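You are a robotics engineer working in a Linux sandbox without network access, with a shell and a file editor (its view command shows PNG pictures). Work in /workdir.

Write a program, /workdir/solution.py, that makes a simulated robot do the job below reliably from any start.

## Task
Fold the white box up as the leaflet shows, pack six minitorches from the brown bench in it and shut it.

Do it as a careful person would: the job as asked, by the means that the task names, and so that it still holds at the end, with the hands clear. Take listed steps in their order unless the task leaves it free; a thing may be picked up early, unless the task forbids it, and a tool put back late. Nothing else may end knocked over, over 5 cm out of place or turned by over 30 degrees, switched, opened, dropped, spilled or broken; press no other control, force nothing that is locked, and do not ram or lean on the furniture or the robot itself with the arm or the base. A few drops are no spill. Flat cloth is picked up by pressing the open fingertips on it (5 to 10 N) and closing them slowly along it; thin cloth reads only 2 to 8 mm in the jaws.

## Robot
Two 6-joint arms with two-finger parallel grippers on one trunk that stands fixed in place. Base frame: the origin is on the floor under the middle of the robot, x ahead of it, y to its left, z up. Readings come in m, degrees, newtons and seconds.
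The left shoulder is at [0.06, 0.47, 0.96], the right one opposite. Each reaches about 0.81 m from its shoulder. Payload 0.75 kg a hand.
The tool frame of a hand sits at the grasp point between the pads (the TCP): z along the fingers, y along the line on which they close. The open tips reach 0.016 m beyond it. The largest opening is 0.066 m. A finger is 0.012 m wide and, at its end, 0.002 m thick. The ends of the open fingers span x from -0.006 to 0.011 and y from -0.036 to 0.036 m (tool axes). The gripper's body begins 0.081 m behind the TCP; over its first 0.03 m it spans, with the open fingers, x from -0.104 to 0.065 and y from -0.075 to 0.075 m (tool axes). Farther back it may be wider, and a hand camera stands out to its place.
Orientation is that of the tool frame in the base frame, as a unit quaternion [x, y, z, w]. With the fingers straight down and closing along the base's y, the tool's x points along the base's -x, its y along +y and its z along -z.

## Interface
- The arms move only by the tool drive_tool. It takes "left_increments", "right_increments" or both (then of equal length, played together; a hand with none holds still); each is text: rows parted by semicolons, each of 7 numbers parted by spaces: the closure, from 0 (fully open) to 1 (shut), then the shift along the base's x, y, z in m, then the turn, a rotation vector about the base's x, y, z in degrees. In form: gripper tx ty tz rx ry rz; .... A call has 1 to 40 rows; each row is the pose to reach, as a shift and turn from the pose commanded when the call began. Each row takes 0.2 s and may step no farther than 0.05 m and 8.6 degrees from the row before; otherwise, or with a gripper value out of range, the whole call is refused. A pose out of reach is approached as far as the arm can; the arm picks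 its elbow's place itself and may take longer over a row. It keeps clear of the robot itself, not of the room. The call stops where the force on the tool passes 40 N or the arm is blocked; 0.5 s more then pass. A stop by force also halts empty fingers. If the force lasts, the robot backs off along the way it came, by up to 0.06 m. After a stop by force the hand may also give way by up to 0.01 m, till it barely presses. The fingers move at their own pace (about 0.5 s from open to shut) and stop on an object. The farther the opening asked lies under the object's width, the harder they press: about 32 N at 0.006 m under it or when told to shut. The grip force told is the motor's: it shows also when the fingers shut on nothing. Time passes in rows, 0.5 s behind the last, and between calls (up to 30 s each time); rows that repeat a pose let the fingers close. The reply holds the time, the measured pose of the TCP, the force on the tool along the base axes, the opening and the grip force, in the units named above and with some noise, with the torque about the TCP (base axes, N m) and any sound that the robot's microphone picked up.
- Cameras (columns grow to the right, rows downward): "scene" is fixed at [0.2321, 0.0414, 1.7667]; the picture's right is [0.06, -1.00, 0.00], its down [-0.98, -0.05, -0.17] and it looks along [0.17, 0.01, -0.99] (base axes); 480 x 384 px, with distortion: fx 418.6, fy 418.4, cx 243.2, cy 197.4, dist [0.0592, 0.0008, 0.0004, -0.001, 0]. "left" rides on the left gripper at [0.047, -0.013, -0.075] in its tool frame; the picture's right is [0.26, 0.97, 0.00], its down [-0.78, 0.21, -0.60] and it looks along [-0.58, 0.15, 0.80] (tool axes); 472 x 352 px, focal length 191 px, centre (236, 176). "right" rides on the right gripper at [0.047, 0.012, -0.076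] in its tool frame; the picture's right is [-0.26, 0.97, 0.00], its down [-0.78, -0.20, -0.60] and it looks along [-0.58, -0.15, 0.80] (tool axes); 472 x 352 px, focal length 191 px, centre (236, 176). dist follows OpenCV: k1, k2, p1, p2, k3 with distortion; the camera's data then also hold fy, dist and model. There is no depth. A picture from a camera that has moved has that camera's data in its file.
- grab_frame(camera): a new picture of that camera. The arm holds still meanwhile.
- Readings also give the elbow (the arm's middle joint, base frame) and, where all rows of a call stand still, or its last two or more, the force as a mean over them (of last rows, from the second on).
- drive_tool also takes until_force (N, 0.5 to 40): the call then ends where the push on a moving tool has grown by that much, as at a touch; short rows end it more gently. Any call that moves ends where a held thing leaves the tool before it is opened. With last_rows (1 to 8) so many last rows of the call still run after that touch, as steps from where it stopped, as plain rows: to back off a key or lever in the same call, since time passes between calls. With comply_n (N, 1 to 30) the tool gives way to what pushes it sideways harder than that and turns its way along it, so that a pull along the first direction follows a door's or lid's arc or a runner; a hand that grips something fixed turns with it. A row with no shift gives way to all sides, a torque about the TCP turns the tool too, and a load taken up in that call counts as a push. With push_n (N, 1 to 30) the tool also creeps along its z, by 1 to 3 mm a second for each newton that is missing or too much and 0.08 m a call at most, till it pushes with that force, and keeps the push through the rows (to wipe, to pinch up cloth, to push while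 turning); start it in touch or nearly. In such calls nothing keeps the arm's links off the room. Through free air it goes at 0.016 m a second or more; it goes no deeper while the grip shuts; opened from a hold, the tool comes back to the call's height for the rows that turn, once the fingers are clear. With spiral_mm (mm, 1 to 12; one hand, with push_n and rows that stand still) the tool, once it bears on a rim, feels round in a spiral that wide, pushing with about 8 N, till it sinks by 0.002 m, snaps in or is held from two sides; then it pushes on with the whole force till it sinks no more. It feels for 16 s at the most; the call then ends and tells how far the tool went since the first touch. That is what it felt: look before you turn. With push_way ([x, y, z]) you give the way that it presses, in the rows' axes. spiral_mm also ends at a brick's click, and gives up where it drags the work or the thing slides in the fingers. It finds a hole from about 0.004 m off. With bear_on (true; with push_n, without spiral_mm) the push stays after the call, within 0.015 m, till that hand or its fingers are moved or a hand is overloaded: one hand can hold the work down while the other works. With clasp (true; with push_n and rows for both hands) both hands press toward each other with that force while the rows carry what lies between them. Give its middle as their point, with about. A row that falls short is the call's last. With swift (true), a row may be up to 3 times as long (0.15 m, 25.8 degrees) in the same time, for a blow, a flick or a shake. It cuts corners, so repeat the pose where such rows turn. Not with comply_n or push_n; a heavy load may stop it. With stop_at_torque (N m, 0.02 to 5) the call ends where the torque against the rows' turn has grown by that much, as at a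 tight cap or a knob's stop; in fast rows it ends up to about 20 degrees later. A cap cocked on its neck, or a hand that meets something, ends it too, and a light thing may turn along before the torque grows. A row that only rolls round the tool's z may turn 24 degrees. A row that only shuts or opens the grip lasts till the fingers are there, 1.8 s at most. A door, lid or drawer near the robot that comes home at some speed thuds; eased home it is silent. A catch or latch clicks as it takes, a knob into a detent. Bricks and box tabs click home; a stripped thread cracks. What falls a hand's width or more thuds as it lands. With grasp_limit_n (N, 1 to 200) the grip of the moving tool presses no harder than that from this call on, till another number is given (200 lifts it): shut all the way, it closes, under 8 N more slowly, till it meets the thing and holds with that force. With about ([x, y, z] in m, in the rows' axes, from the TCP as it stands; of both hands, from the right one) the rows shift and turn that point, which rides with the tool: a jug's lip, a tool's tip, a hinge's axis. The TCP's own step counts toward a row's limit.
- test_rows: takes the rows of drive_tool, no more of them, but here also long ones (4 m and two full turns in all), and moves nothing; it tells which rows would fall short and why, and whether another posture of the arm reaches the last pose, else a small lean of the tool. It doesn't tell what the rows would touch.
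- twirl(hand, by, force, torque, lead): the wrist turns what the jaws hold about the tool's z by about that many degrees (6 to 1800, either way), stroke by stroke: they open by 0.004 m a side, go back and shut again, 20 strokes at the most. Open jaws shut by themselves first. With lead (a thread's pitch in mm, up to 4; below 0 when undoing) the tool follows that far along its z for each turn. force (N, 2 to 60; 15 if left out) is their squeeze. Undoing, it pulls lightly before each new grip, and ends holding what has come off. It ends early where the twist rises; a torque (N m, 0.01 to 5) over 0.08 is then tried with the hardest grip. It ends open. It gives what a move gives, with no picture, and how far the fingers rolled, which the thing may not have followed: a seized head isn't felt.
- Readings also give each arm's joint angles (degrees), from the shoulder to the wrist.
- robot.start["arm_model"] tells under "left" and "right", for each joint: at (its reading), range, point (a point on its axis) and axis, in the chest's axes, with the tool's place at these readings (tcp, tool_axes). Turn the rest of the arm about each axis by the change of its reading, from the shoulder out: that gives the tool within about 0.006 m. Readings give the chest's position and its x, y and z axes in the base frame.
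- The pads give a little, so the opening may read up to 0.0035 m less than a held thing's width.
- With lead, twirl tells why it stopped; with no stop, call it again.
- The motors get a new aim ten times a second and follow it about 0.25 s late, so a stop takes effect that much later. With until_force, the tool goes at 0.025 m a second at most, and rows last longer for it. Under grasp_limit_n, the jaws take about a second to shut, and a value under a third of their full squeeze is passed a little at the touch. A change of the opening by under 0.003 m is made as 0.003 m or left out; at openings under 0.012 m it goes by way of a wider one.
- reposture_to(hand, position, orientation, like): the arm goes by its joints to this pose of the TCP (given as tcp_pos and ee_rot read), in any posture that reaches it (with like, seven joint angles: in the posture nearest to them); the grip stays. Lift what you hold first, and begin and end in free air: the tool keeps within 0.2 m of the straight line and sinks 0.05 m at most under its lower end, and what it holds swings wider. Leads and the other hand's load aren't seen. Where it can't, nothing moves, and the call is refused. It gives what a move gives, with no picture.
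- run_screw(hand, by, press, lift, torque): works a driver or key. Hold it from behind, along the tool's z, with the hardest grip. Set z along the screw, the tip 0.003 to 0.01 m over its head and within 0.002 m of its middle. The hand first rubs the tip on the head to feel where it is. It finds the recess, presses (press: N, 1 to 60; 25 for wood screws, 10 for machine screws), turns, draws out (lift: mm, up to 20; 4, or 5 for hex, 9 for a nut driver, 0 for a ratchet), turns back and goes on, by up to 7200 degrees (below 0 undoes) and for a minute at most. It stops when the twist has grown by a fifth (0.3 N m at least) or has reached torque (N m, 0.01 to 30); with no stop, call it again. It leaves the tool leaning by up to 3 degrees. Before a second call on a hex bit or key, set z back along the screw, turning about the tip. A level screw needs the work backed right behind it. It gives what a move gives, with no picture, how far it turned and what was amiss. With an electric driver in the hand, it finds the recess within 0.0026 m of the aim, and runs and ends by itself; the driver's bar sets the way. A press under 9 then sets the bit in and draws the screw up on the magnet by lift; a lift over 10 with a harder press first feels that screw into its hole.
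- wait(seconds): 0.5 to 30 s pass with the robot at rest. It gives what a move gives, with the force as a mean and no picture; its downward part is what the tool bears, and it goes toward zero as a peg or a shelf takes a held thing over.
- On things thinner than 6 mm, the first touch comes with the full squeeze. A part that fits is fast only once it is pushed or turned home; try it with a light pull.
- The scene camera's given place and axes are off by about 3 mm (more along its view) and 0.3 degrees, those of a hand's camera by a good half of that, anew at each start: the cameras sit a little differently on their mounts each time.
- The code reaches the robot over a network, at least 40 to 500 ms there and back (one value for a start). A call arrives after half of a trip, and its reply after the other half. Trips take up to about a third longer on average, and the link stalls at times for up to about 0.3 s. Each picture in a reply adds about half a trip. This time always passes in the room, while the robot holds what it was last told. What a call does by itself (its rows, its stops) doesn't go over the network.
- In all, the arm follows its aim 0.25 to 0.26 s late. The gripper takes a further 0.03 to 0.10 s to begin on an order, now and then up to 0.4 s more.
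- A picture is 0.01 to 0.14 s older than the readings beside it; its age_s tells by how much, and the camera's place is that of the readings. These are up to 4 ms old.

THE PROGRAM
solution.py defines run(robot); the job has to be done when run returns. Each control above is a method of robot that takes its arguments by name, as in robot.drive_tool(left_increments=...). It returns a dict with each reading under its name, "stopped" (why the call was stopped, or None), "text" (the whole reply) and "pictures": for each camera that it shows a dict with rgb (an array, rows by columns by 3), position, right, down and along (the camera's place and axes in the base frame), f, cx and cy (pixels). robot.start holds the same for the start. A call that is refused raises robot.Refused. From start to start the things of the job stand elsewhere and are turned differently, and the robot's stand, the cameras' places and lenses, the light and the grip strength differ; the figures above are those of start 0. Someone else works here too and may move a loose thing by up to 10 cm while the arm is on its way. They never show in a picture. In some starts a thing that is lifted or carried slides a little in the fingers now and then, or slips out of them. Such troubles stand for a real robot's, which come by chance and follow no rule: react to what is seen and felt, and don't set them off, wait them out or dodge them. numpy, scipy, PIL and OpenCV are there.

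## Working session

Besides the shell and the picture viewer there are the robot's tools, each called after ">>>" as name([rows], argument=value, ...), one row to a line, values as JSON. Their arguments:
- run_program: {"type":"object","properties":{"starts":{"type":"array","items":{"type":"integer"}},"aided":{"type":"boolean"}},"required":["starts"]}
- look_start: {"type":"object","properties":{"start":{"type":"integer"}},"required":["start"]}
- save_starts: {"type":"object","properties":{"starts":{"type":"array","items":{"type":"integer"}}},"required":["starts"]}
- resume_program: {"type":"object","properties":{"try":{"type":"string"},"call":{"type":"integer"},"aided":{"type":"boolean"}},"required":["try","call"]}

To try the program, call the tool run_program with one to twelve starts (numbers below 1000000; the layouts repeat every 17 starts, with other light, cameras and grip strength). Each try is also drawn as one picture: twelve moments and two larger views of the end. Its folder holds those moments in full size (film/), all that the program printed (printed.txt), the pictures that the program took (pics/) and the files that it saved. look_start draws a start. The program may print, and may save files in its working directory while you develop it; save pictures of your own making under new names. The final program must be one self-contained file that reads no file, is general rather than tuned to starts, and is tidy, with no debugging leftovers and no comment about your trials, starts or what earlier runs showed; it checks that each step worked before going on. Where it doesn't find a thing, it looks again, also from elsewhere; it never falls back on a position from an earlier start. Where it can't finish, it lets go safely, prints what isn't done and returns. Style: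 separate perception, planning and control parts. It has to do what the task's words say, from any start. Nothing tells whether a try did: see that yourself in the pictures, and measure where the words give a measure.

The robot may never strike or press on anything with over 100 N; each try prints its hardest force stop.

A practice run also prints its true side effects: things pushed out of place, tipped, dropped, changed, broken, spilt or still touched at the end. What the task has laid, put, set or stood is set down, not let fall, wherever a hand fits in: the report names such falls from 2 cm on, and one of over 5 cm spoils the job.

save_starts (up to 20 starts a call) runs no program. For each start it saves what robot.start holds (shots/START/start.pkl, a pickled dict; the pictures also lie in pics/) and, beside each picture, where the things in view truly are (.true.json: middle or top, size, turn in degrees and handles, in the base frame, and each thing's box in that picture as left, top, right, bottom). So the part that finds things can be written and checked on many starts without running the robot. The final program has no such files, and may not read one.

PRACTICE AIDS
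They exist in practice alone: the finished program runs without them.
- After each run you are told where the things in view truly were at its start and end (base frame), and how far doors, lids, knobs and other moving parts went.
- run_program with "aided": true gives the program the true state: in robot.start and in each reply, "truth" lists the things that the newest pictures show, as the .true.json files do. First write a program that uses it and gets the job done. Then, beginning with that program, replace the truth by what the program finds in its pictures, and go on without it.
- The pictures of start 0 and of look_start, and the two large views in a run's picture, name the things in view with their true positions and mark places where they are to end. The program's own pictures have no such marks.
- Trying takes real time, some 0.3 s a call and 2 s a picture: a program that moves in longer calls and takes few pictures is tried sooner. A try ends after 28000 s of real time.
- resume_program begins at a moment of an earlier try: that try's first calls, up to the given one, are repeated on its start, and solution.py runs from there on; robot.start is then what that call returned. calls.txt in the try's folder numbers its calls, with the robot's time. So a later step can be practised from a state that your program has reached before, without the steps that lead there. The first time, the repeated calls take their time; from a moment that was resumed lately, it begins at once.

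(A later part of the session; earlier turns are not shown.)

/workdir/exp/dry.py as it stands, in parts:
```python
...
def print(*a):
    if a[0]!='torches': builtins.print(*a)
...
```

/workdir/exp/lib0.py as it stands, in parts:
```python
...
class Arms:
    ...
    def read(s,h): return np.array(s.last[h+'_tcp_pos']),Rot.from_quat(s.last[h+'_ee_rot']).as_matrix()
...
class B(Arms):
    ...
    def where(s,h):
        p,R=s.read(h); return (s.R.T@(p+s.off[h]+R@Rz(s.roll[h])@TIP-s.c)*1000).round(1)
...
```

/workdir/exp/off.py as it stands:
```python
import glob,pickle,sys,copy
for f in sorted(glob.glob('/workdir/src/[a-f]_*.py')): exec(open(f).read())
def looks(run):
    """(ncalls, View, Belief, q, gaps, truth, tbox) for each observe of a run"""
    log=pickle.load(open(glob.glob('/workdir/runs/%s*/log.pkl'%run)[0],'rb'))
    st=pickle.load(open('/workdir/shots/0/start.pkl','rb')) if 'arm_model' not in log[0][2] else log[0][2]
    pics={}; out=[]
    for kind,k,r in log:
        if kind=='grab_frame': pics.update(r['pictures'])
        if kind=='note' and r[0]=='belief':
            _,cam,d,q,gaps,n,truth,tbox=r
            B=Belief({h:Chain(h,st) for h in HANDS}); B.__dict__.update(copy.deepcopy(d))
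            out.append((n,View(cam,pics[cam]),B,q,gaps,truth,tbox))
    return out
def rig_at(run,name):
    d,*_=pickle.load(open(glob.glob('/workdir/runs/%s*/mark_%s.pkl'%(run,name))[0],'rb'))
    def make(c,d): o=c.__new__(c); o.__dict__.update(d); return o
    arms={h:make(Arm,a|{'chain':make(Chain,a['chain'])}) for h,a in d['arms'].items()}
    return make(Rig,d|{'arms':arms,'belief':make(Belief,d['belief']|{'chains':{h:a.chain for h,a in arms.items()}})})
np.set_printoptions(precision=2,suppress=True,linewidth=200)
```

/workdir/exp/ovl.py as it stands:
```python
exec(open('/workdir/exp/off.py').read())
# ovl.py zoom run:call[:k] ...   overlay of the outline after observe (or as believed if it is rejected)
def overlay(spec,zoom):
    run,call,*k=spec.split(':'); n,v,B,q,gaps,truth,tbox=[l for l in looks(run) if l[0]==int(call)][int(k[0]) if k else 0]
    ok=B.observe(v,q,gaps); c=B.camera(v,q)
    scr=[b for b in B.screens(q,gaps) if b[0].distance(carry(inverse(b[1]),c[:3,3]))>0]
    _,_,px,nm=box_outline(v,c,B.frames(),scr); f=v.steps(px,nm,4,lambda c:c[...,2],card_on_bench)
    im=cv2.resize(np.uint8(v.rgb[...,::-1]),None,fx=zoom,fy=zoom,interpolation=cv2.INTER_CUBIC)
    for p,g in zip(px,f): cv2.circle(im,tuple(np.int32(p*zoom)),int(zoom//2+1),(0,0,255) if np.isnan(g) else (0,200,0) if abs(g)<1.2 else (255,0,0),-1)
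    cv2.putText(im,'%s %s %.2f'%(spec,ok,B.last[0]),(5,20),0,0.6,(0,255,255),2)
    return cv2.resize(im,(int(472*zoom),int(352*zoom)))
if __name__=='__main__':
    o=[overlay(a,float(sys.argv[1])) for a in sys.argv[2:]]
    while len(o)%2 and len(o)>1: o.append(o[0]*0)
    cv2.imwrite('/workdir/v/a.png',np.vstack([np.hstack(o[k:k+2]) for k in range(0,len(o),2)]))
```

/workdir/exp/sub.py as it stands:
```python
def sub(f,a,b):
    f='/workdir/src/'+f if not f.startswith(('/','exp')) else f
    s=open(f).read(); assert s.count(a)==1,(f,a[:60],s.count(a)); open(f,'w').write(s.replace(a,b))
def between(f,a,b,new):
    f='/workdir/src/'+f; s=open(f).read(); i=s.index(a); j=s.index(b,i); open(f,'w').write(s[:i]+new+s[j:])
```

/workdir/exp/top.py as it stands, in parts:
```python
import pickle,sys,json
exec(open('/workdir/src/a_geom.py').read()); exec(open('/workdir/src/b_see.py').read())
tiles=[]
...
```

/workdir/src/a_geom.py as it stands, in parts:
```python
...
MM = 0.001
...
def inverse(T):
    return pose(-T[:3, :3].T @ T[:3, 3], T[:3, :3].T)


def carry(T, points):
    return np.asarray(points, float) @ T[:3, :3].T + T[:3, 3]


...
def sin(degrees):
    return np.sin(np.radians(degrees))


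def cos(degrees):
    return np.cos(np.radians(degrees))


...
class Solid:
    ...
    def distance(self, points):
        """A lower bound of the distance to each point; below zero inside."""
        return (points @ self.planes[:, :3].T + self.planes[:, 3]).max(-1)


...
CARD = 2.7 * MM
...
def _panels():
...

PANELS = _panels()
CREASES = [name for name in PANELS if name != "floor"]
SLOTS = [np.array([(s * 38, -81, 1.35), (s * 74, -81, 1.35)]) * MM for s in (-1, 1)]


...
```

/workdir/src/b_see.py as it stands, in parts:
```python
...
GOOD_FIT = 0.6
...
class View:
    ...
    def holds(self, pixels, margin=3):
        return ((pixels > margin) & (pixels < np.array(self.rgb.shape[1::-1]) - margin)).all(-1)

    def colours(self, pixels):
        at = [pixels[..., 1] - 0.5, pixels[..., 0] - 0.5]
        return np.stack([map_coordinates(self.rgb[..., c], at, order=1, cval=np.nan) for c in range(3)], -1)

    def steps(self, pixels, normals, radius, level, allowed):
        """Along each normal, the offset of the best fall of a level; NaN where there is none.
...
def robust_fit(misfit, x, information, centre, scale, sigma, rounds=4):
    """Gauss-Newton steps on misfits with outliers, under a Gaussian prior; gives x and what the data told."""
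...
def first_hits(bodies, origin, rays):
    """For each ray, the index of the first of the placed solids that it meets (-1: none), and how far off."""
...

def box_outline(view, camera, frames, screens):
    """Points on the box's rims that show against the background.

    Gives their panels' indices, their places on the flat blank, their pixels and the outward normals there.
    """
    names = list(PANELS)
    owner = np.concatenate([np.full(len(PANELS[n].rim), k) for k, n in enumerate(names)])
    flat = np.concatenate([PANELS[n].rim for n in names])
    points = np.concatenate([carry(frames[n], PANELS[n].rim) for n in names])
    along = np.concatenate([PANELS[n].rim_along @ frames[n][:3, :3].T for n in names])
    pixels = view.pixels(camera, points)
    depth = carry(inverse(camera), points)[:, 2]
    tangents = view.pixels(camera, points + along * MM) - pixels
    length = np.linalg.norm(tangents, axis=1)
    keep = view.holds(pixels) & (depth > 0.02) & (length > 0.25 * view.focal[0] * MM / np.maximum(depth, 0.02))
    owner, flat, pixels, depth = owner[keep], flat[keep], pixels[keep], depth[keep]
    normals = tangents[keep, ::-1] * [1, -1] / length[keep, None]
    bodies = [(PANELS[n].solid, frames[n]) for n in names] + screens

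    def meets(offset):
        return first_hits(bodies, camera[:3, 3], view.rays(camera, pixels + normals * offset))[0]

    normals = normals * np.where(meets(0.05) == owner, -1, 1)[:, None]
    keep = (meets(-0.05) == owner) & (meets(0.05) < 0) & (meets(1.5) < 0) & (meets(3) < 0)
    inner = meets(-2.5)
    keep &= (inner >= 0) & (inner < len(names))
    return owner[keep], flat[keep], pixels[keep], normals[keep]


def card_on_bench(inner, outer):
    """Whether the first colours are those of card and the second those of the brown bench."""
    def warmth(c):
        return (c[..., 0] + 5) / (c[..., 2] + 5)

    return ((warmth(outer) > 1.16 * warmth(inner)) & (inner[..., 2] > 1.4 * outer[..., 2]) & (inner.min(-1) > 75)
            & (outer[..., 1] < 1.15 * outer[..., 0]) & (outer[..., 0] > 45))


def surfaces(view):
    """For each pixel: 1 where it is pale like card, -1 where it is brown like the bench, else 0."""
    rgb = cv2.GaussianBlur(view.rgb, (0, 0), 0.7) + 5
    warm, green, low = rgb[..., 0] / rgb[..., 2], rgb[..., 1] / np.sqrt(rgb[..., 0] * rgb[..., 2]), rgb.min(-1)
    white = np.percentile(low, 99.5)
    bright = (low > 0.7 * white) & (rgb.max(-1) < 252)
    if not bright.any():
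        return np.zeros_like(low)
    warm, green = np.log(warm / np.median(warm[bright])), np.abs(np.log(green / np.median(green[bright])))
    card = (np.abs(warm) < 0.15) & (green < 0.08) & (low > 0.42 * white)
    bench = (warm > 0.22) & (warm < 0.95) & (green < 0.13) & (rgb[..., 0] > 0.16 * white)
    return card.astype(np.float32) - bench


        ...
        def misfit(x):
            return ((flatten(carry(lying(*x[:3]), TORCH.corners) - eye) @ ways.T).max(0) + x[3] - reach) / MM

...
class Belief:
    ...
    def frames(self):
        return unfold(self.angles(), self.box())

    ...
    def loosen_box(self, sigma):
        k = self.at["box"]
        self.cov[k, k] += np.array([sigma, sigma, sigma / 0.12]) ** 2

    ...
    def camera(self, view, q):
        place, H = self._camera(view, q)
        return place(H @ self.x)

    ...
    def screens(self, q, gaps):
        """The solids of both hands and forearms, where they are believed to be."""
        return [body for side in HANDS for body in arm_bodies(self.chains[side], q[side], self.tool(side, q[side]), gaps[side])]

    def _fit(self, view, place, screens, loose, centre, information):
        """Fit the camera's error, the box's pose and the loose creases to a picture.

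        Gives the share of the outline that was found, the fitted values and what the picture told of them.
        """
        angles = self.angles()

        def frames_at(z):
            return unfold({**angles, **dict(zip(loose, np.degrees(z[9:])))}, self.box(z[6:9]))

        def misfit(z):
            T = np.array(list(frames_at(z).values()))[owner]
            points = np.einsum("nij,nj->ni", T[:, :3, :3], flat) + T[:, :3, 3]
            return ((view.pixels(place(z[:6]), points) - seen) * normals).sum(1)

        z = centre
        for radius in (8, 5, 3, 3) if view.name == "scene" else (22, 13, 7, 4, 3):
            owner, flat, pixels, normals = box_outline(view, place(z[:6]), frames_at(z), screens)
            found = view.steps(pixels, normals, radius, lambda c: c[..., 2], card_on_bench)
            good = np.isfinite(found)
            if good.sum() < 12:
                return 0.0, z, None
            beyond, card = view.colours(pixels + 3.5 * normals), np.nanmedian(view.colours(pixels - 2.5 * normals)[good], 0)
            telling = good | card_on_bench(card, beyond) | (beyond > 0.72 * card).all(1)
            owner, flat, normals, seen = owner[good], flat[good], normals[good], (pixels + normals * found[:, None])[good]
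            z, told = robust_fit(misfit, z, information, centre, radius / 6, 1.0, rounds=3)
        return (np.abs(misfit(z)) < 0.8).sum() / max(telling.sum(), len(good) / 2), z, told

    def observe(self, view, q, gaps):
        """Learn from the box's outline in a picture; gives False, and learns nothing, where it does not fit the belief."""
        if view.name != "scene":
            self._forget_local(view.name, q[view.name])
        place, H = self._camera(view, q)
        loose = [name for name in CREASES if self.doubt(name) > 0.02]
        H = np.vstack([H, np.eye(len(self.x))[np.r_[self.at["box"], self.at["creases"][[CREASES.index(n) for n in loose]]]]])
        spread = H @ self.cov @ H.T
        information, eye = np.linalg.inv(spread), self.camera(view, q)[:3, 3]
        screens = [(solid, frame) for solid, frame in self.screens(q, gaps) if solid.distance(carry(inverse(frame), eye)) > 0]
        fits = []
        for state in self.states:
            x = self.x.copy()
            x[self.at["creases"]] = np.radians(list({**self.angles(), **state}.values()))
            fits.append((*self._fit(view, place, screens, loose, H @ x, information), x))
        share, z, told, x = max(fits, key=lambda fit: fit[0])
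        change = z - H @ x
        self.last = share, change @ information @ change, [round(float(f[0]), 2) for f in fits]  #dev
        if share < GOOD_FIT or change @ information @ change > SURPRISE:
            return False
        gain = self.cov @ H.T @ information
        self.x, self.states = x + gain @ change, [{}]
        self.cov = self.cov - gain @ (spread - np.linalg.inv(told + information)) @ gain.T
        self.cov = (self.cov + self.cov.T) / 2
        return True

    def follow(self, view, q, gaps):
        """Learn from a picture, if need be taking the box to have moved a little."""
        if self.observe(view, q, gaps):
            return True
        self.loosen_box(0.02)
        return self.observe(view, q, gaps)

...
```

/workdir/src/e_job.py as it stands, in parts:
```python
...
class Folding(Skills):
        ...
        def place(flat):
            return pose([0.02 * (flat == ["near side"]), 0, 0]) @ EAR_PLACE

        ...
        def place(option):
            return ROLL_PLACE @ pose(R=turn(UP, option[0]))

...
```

View /workdir/v/a.png

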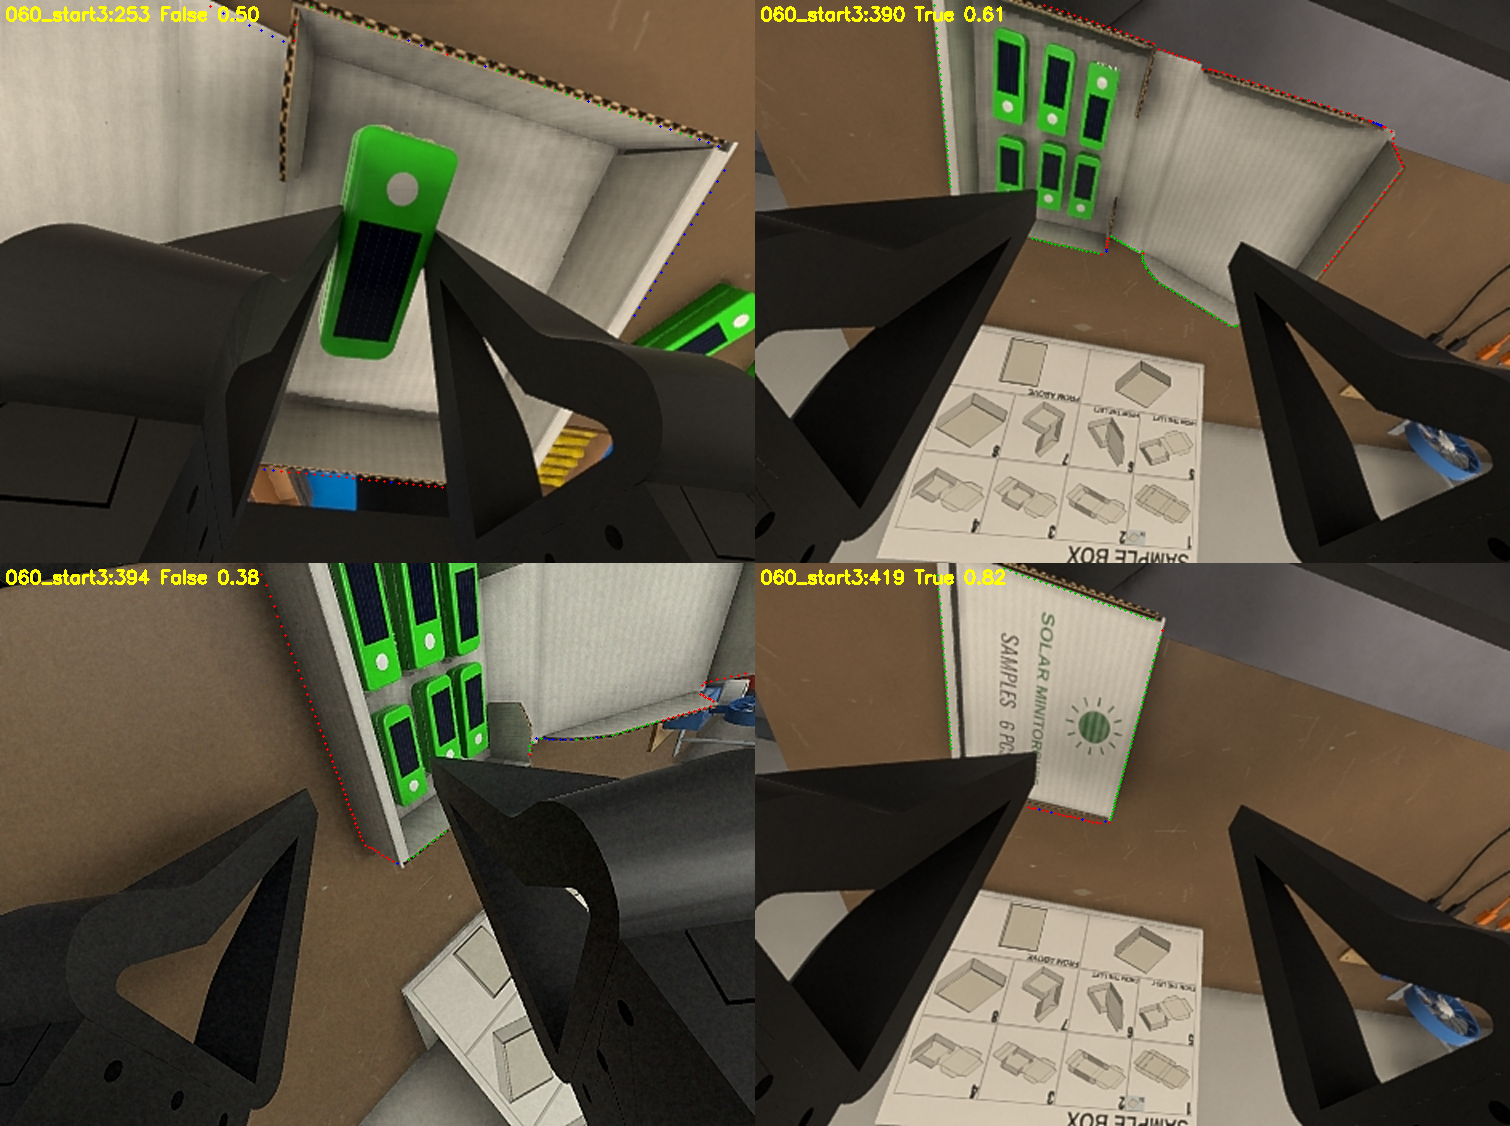

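```bash
cd /workdir && cp -r src src_old2 && cat > exp/evalsee.py <<'EOF'
# evalsee.py [-p] runs... : shares per look; with -p also from priors that are off
exec(open('/workdir/exp/off.py').read())
import time
P='-p' in sys.argv; rng=np.random.default_rng(0); S=[]; res={}
for run in [a for a in sys.argv[1:] if a[0]!='-']:
    o=[];last=None;t0=time.process_time()
    for n,v,B,q,gaps,truth,tbox in looks(run):
        if n==last: continue
        last=n; B0=copy.deepcopy(B); ok=B.observe(v,q,gaps); S.append(B.last[0])
        if B.last[0]<0.78 or B.last[1]>15: o.append('%d%s:%.2f/%.0f'%(n,v.name[0],*B.last[:2]))
        if P and ok and len(B0.states)==1:
            for d in (0.008,0.02,0.06):
                C=copy.deepcopy(B); a=rng.uniform(0,7); C.x[:3]+=[d*np.cos(a),d*np.sin(a),rng.normal()*d*3]
                ok2=C.follow(v,q,gaps); e=np.linalg.norm(C.x[:2]-B.x[:2])*1000+abs(C.x[2]-B.x[2])*100
                k='rej' if not ok2 else 'good' if e<4 else 'WRONG'; res.setdefault(d,{}).setdefault(k,[]).append('%s:%d%s e%.0f s%.2f'%(run[-2:],n,v.name[0],e,C.last[0]))
    print(run,' '.join(o),'t%.0f'%(time.process_time()-t0))
print(np.percentile(S,[0,5,10,25,50,75]))
for d,r in res.items(): print(d,{k:len(v) for k,v in r.items()},r.get('WRONG',[])[:14])
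EOF
python3 exp/evalsee.py -p 058_start16 060_start3 & 
sleep 3
python3 - <<'EOF'
exec(open('exp/sub.py').read())
sub('a_geom.py','''PANELS = _panels()
''','''PANELS = _panels()
''')
between('b_see.py','def box_outline','def surfaces','''def box_outline(view, camera, frames, screens):
    """Points where a white face of the box ends, against the background or against its own brown cut edge.

    Gives their panels' indices, their places on the flat blank, their pixels and the outward normals there.
    """
    names, eye = list(PANELS), camera[:3, 3]
    owner = np.concatenate([np.full(len(PANELS[n].rim), k) for k, n in enumerate(names)])
    flat = np.concatenate([PANELS[n].rim for n in names])
    points = np.concatenate([carry(frames[n], PANELS[n].rim) for n in names])
    along = np.concatenate([PANELS[n].rim_along @ frames[n][:3, :3].T for n in names])
    pixels = view.pixels(camera, points)
    depth = carry(inverse(camera), points)[:, 2]
    tangents = view.pixels(camera, points + along * MM) - pixels
    length = np.linalg.norm(tangents, axis=1)
    keep = view.holds(pixels) & (depth > 0.02) & (length > 0.25 * view.focal[0] * MM / np.maximum(depth, 0.02))
    owner, flat, pixels, cut = owner[keep], flat[keep], pixels[keep], IS_CUT[keep]
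    normals = tangents[keep, ::-1] * [1, -1] / length[keep, None]
    bodies = [(PANELS[n].solid, frames[n]) for n in names] + screens
    placed = np.array([frame for _, frame in bodies])

    def meets(offset):
        rays = view.rays(camera, pixels + normals * offset)
        index, far = first_hits(bodies, eye, rays)
        inside = ((eye + rays * np.nan_to_num(far, posinf=0)[:, None] - placed[index, :3, 3]) * placed[index, :3, 2]).sum(1)
        return np.where(cut & (index < len(names)) & (np.abs(inside - CARD / 2) < CARD / 2 - 1e-6), -1, index)

    normals = normals * np.where(meets(0.05) == owner, -1, 1)[:, None]
    keep = (meets(-0.05) == owner) & (meets(0.05) < 0) & (meets(1.5) < 0) & (meets(3) < 0)
    inner = meets(-2.5)
    keep &= (inner >= 0) & (inner < len(names))
    return owner[keep], flat[keep], pixels[keep], normals[keep]


def card_ends(inner, outer):
    """Whether the first colours are those of card and the second darker ones of another hue, but for a torch's green."""
    def warmth(c):
        return np.log((c[..., 0] + 5) / (c[..., 2] + 5))

    change = warmth(outer) - warmth(inner)
    return (((change > 0.15) | (change < -0.1)) & (inner.min(-1) > np.maximum(1.4 * outer.min(-1), 55))
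            & (inner.max(-1) < 1.6 * inner.min(-1)) & (outer[..., 1] < 1.15 * outer[..., ::2].max(-1)))


''')
sub('b_see.py','''lambda c: c[..., 2], card_on_bench)
            good = np.isfinite(found)
''','''lambda c: c.min(-1), card_ends)
            eye = place(z[:6])[:3, 3]
            good = first_hits(screens, eye, view.rays(place(z[:6]), pixels + normals * (np.nan_to_num(found)[:, None] + 3)))[0] < 0
            good &= np.isfinite(found)
''')
sub('b_see.py','card_on_bench(card, beyond)','card_ends(card, beyond)')
sub('a_geom.py','''SLOTS = [np.array([(s * 38, -81, 1.35), (s * 74, -81, 1.35)]) * MM for s in (-1, 1)]
''','''

def _is_cut(name):
    """For each point of a panel's rim, whether the card is cut there and not creased."""
    rim, cut = PANELS[name].rim, True
    for other in CREASES:
        if name in (other, PANELS[other].parent):
            cut &= np.abs((rim - PANELS[other].hinge) @ PANELS[other].outward) > 0.5 * MM
    return cut


IS_CUT = np.concatenate([_is_cut(name) for name in PANELS])
''')
sub('exp/ovl.py','lambda c:c[...,2],card_on_bench','lambda c:c.min(-1),card_ends')
EOF
python3 exp/evalsee.py -p 058_start16 060_start3 > /tmp/new.txt; wait; echo NEW; cat /tmp/new.txt;  python3 exp/ovl.py 1.6 060_start3:253 060_start3:390 060_start3:394 059_start3:216
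```

```text
058_start16 100r:0.75/1 t58
060_start3 242l:0.61/0 243l:0.61/1 253l:0.50/3 254l:0.49/4 261l:0.61/0 262l:0.25/4 274l:0.52/3 275l:0.49/4 280l:0.63/0 288l:0.67/0 293l:0.61/0 307l:0.61/1 315l:0.68/2 320l:0.61/0 336l:0.59/0 355l:0.58/0 367l:0.59/1 368l:0.68/0 373l:0.59/3 383r:0.77/0 390l:0.61/3 391l:0.58/1 394r:0.38/2 395r:0.38/3 400l:0.56/0 405r:0.35/1 406r:0.35/0 t43
[0.25 0.38 0.5  0.61 0.87 0.92]
0.008 {'good': 46, 'rej': 3, 'WRONG': 1} ['t3:288l e24 s0.93']
0.02 {'good': 43, 'rej': 7} []
0.06 {'rej': 32, 'good': 18} []
NEW
058_start16 98l:0.57/11 100r:0.77/0 111l:0.73/9 123l:0.66/8 128l:0.57/3 142l:0.70/3 148l:0.59/2 154l:0.61/1 160l:0.58/1 t55
060_start3 225l:0.77/2 242l:0.66/1 243l:0.53/3 253l:0.56/16 254l:0.67/4 261l:0.59/2 262l:0.08/3 264s:0.71/1 274l:0.58/12 275l:0.62/6 280l:0.61/2 288l:0.76/1 293l:0.65/4 307l:0.45/6 315l:0.69/9 320l:0.60/4 336l:0.45/4 338s:0.67/0 355l:0.61/6 357s:0.70/0 367l:0.74/6 368l:0.77/2 373l:0.64/4 390l:0.61/3 391l:0.58/2 394r:0.40/4 395r:0.58/2 400l:0.57/1 402s:0.64/0 405r:0.38/3 406r:0.37/1 t46
[0.08 0.43 0.56 0.61 0.76 0.89]
0.008 {'good': 46, 'rej': 1} []
0.02 {'good': 41, 'rej': 6} []
0.06 {'rej': 30, 'good': 14, 'WRONG': 3} ['t3:209r e87 s0.65', 't3:315l e60 s0.89', 't3:368l e62 s0.65']
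```

View /workdir/v/a.png

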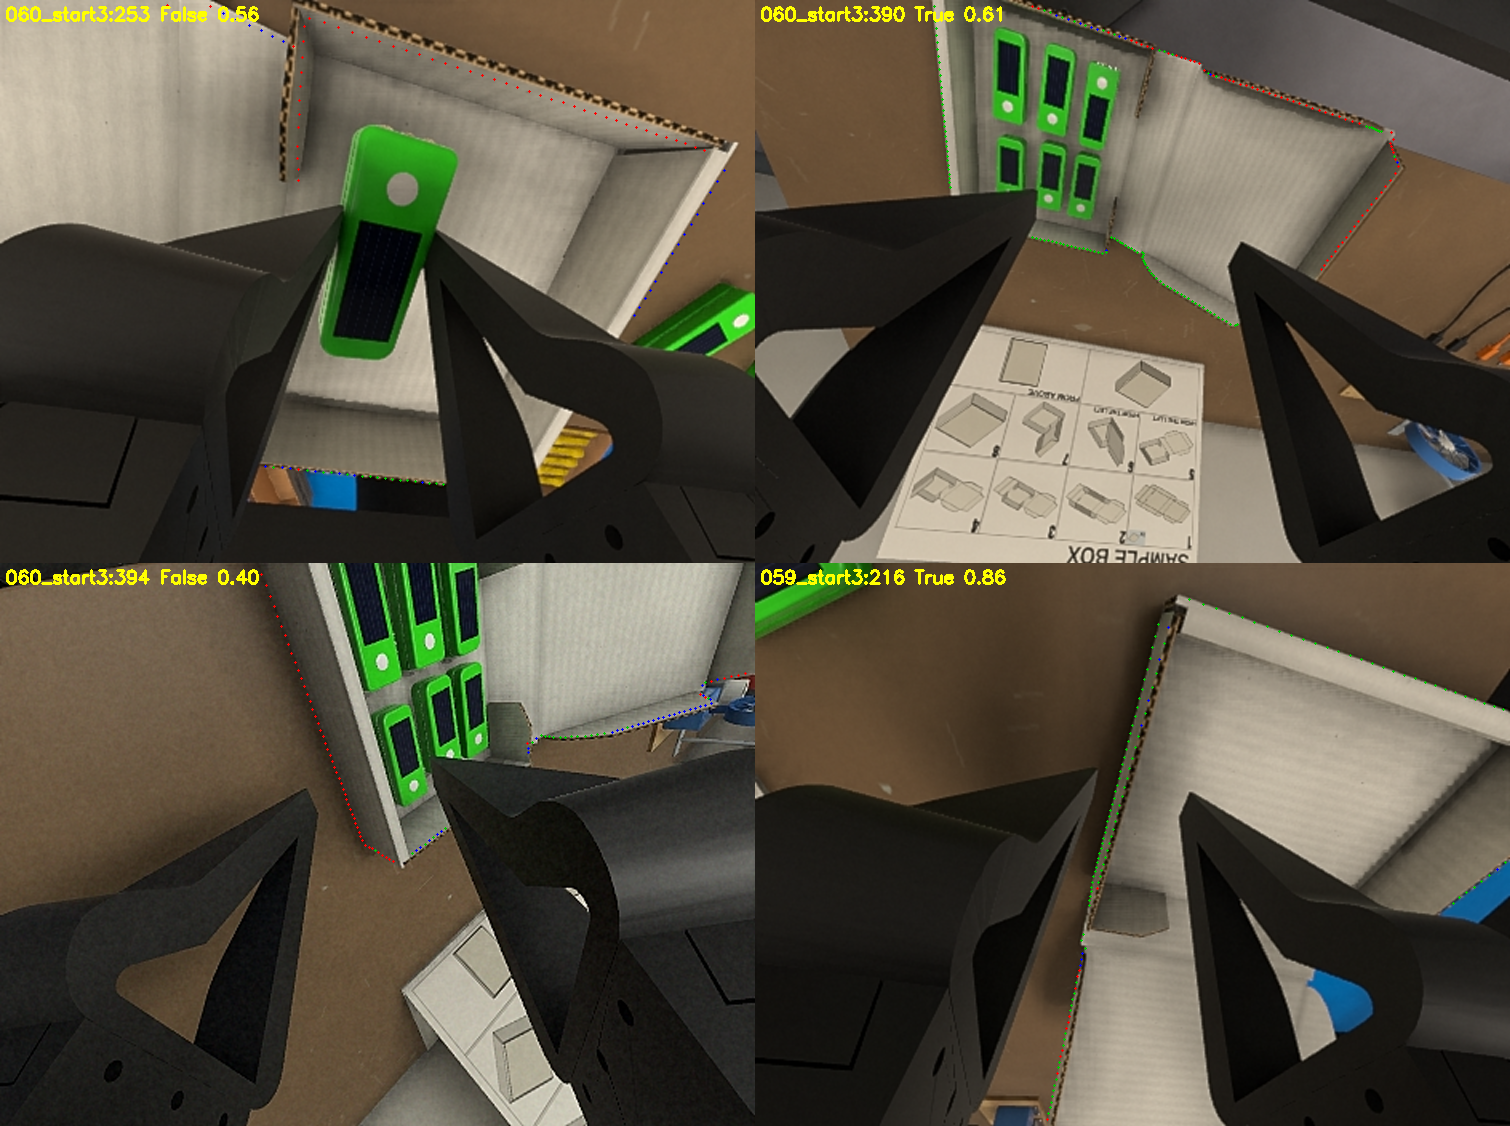

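```bash
cd /workdir && cat > exp/zoom.py <<'EOF'
exec(open('/workdir/exp/ovl.py').read().split('if __name__')[0])
# zoom.py spec x0 y0 w h ...
a=sys.argv[1:]; o=[]
for k in range(0,len(a),3):
    run,call,*kk=a[k].split(':'); x,y=int(a[k+1]),int(a[k+2]); Z=5
    n,v,B,q,gaps,truth,tbox=[l for l in looks(run) if l[0]==int(call)][0]
    g=GOOD_FIT; GOOD_FIT=0.2; B.loosen_box(0.003); ok=B.observe(v,q,gaps); GOOD_FIT=g; c=B.camera(v,q)
    scr=[b for b in B.screens(q,gaps) if b[0].distance(carry(inverse(b[1]),c[:3,3]))>0]
    _,_,px,nm=box_outline(v,c,B.frames(),scr); f=v.steps(px,nm,4,lambda c:c.min(-1),card_ends)
    im=cv2.resize(np.uint8(v.rgb[...,::-1]),None,fx=Z,fy=Z,interpolation=cv2.INTER_CUBIC)
    for p,g in zip(px,f): cv2.circle(im,tuple(np.int32(p*Z)),2,(0,0,255) if np.isnan(g) else (0,200,0) if abs(g)<0.8 else (255,0,0),-1)
    o.append(im[y*Z:y*Z+500,x*Z:x*Z+750]); print(a[k],B.last[:2],(B.x[:2]-tbox['centre'][:2])*1000)
while len(o)%2: o.append(o[0]*0)
cv2.imwrite('/workdir/v/a.png',np.vstack([np.hstack(o[k:k+2]) for k in range(0,len(o),2)]))
EOF
python3 exp/zoom.py 060_start3:390 150 0 060_start3:390 280 40 060_start3:253 170 0 058_start16:128 220 60
```

```text
060_start3:390 (np.float64(0.6271186440677966), np.float64(1.8318953635211452)) [-1.57 -0.37]
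060_start3:390 (np.float64(0.6271186440677966), np.float64(1.8318953635211452)) [-1.57 -0.37]
060_start3:253 (np.float64(0.6111111111111112), np.float64(7.0889436556077)) [-1.89  1.71]
058_start16:128 (np.float64(0.7534246575342466), np.float64(1.4914474166339728)) [-1.86 -2.24]
```

View /workdir/v/a.png

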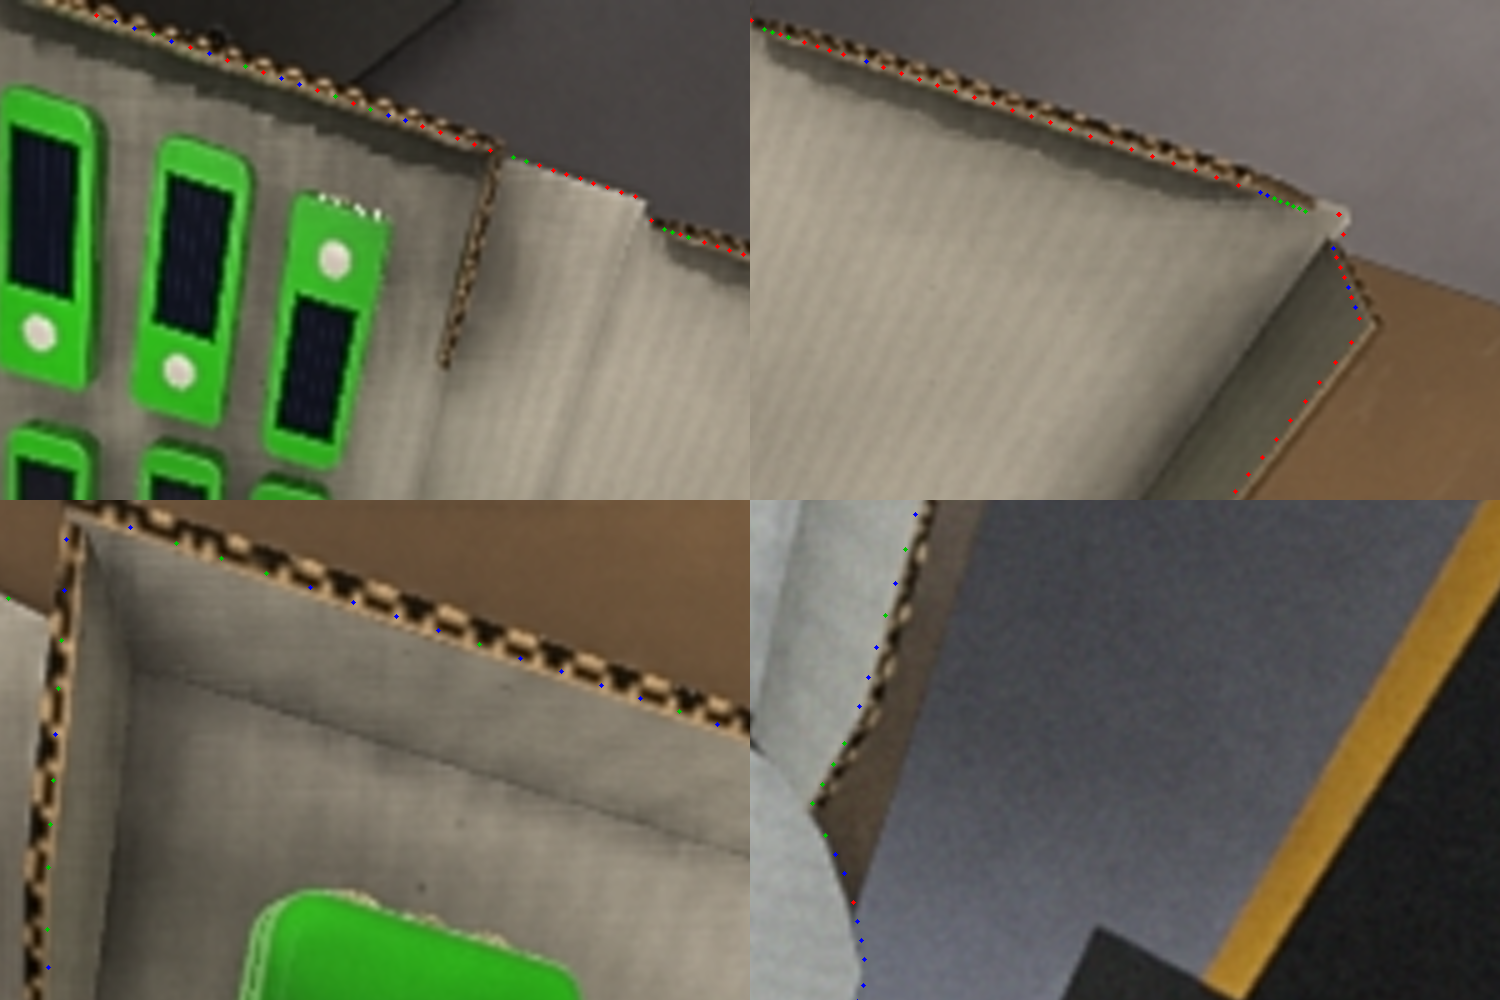

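```bash
cd /workdir && python3 - <<'EOF'
exec(open('exp/sub.py').read())
between('b_see.py','def card_ends','def surfaces','''def pallor(colours):
    """A level that is high on card, lit or shaded, and low on the browns of the bench and the cut edges."""
    return colours @ np.array([-1.25, 1, 1], np.float32)


def warmth(colours):
    return np.log(colours + 5) @ np.array([1, -0.5, -0.5], np.float32)


def card_ends(inner, outer):
    """Whether the first colours are those of card and the second brown."""
    return ((warmth(outer) > warmth(inner) + 0.12) & (inner.min(-1) > 50) & (inner.max(-1) < 1.6 * inner.min(-1))
            & (outer[..., 0] > 30) & (outer[..., 1] < 1.15 * outer[..., 0]))


''')
between('b_see.py','''        z = centre
        for radius in (8''','    def observe','''        z = centre
        for radius in (8, 5, 3, 3) if view.name == "scene" else (22, 13, 7, 4, 3):
            camera = place(z[:6])
            owner, flat, pixels, normals, blur = box_outline(view, camera, frames_at(z), screens)
            found = view.steps(pixels, normals, radius, pallor, card_ends)
            seen = pixels + normals * np.nan_to_num(found)[:, None]
            good = np.isfinite(found) & (first_hits(screens, camera[:3, 3], view.rays(camera, seen - 3 * normals))[0] < 0)
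            if good.sum() < 12:
                return 0.0, z, None
            within, beyond = view.colours(pixels - 2.5 * normals), view.colours(pixels + 3.5 * normals)
            card = np.nanmedian(within[good], 0)
            telling = good | card_ends(card, within) | (beyond > 0.72 * card).all(1) | card_ends(within, beyond)
            owner, flat, normals, seen, blur = owner[good], flat[good], normals[good], seen[good], blur[good]
            z, told = robust_fit(misfit, z, information, centre, radius / 6, 1.0, rounds=3)
        return (np.abs(misfit(z)) < 0.8).sum() / max(telling.sum(), len(good) / 2), z, told

''')
sub('b_see.py',"- seen) * normals).sum(1)\n\n        z = centre","- seen) * normals).sum(1) / blur\n\n        z = centre")
sub('b_see.py','owner, flat, pixels, cut = owner[keep], flat[keep], pixels[keep], IS_CUT[keep]','owner, flat, pixels, depth, cut = owner[keep], flat[keep], pixels[keep], depth[keep], IS_CUT[keep]')
sub('b_see.py','return owner[keep], flat[keep], pixels[keep], normals[keep]','return owner[keep], flat[keep], pixels[keep], normals[keep], np.hypot(0.9, view.focal[0] * 0.9 * MM / depth[keep])')
sub('b_see.py','their pixels and the outward normals there.','their pixels, the outward normals there, and by how many\n    pixels each may be off.')
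for f in ('exp/ovl.py','exp/zoom.py'):
    sub(f,'lambda c:c.min(-1),card_ends','pallor,card_ends'); sub(f,'_,_,px,nm=','_,_,px,nm,bl=')
sub('exp/evalsee.py','B0=copy.deepcopy(B); ','B0=copy.deepcopy(B); B.loosen_box(0.002); ')
EOF
python3 exp/evalsee.py -p 058_start16 > /tmp/n1.txt & python3 exp/evalsee.py -p 060_start3; wait; cat /tmp/n1.txt;  python3 exp/zoom.py 060_start3:390 150 0 060_start3:390 280 40 060_start3:253 170 0 060_start3:394 140 90
```

```text
060_start3 262l:0.75/8 307l:0.74/6 328r:0.61/4 336l:0.74/5 373l:0.77/7 394r:0.75/2 405r:0.73/1 406r:0.70/1 t63
[0.61 0.72 0.74 0.79 0.85 0.9 ]
0.008 {'good': 35} []
0.02 {'good': 33, 'rej': 2} []
0.06 {'rej': 26, 'good': 9} []
058_start16 82l:0.93/20 98l:0.57/6 100r:0.73/1 113r:0.77/1 142l:0.75/3 148l:0.66/2 154l:0.64/2 160l:0.61/1 t50
[0.57 0.63 0.71 0.87 0.92 0.96]
0.008 {'good': 29} []
0.02 {'good': 26, 'rej': 3} []
0.06 {'rej': 16, 'good': 13} []
060_start3:390 (np.float64(0.8742138364779874), np.float64(5.826584849836921)) [-1.28 -0.17]
060_start3:390 (np.float64(0.8742138364779874), np.float64(5.826584849836921)) [-1.28 -0.17]
060_start3:253 (np.float64(0.8414634146341463), np.float64(1.8107328598106407)) [-1.98  0.72]
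060_start3:394 (np.float64(0.7857142857142857), np.float64(1.7585557495882629)) [-2.05 -1.14]
```

View /workdir/v/a.png

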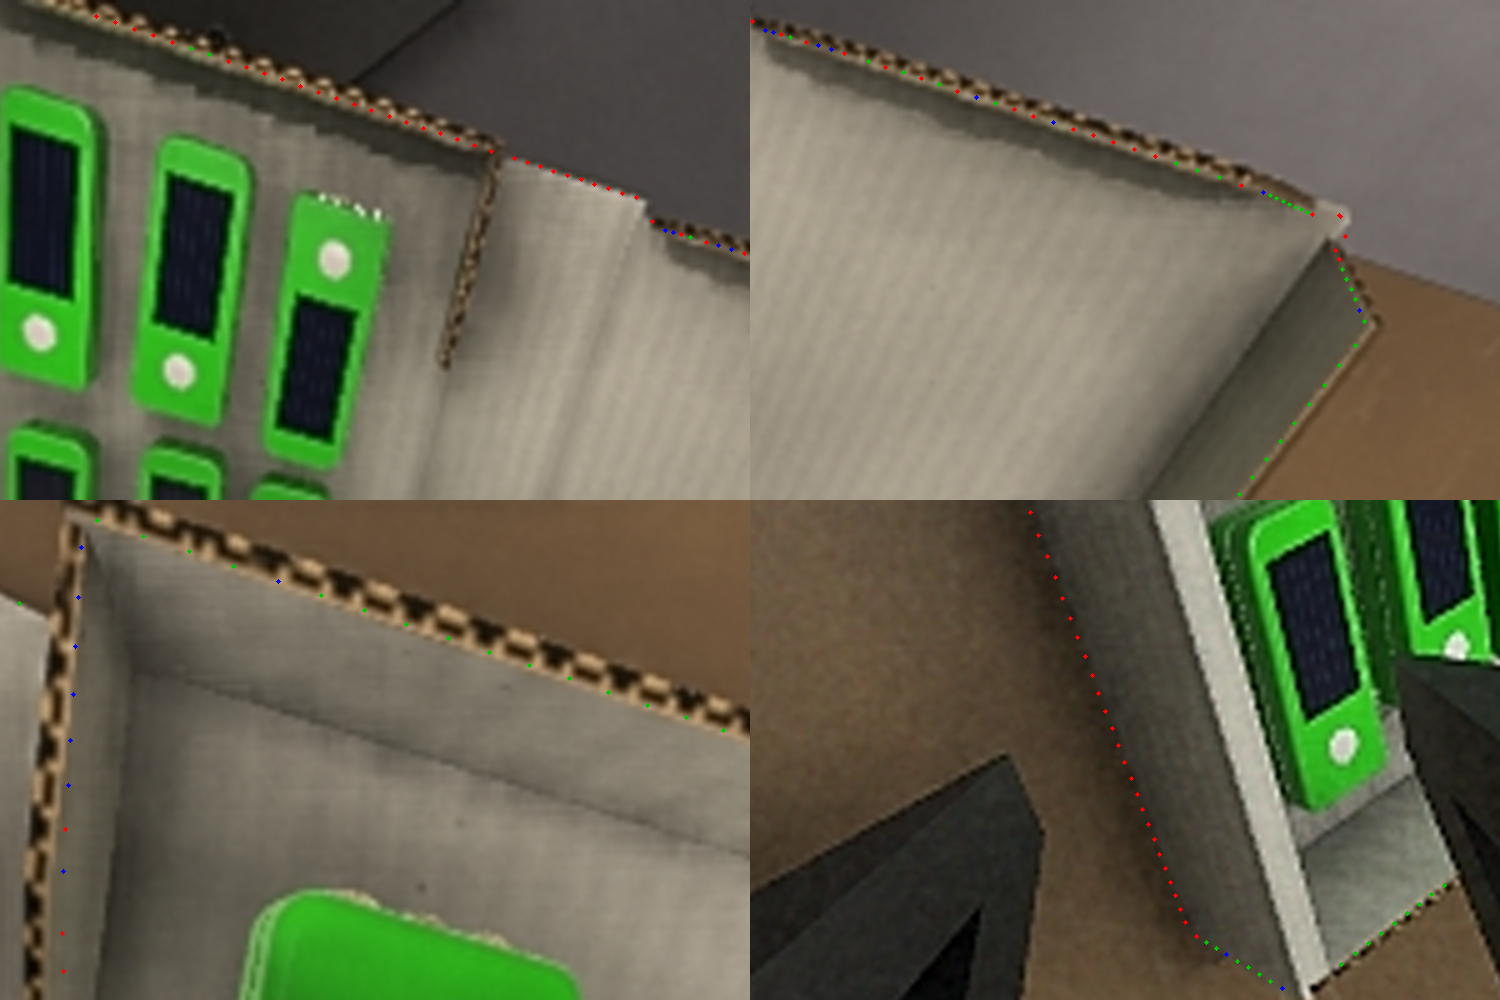

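```bash
cd /workdir && python3 exp/ovl.py 1.6 058_start16:98 058_start16:160 && cp v/a.png v/b.png && python3 exp/zoom.py 058_start16:98 100 0 058_start16:160 100 0 && python3 -c "
import cv2,numpy as np
a=cv2.imread('v/a.png');b=cv2.imread('v/b.png');cv2.imwrite('v/a.png',np.vstack([b[:,:1500],a]))"
```

```text
058_start16:98 (np.float64(0.5707762557077626), np.float64(5.92147689502662)) [ 0.13 -1.83]
058_start16:160 (np.float64(0.6059322033898306), np.float64(1.4003393619288844)) [-0.24 -2.6 ]
```

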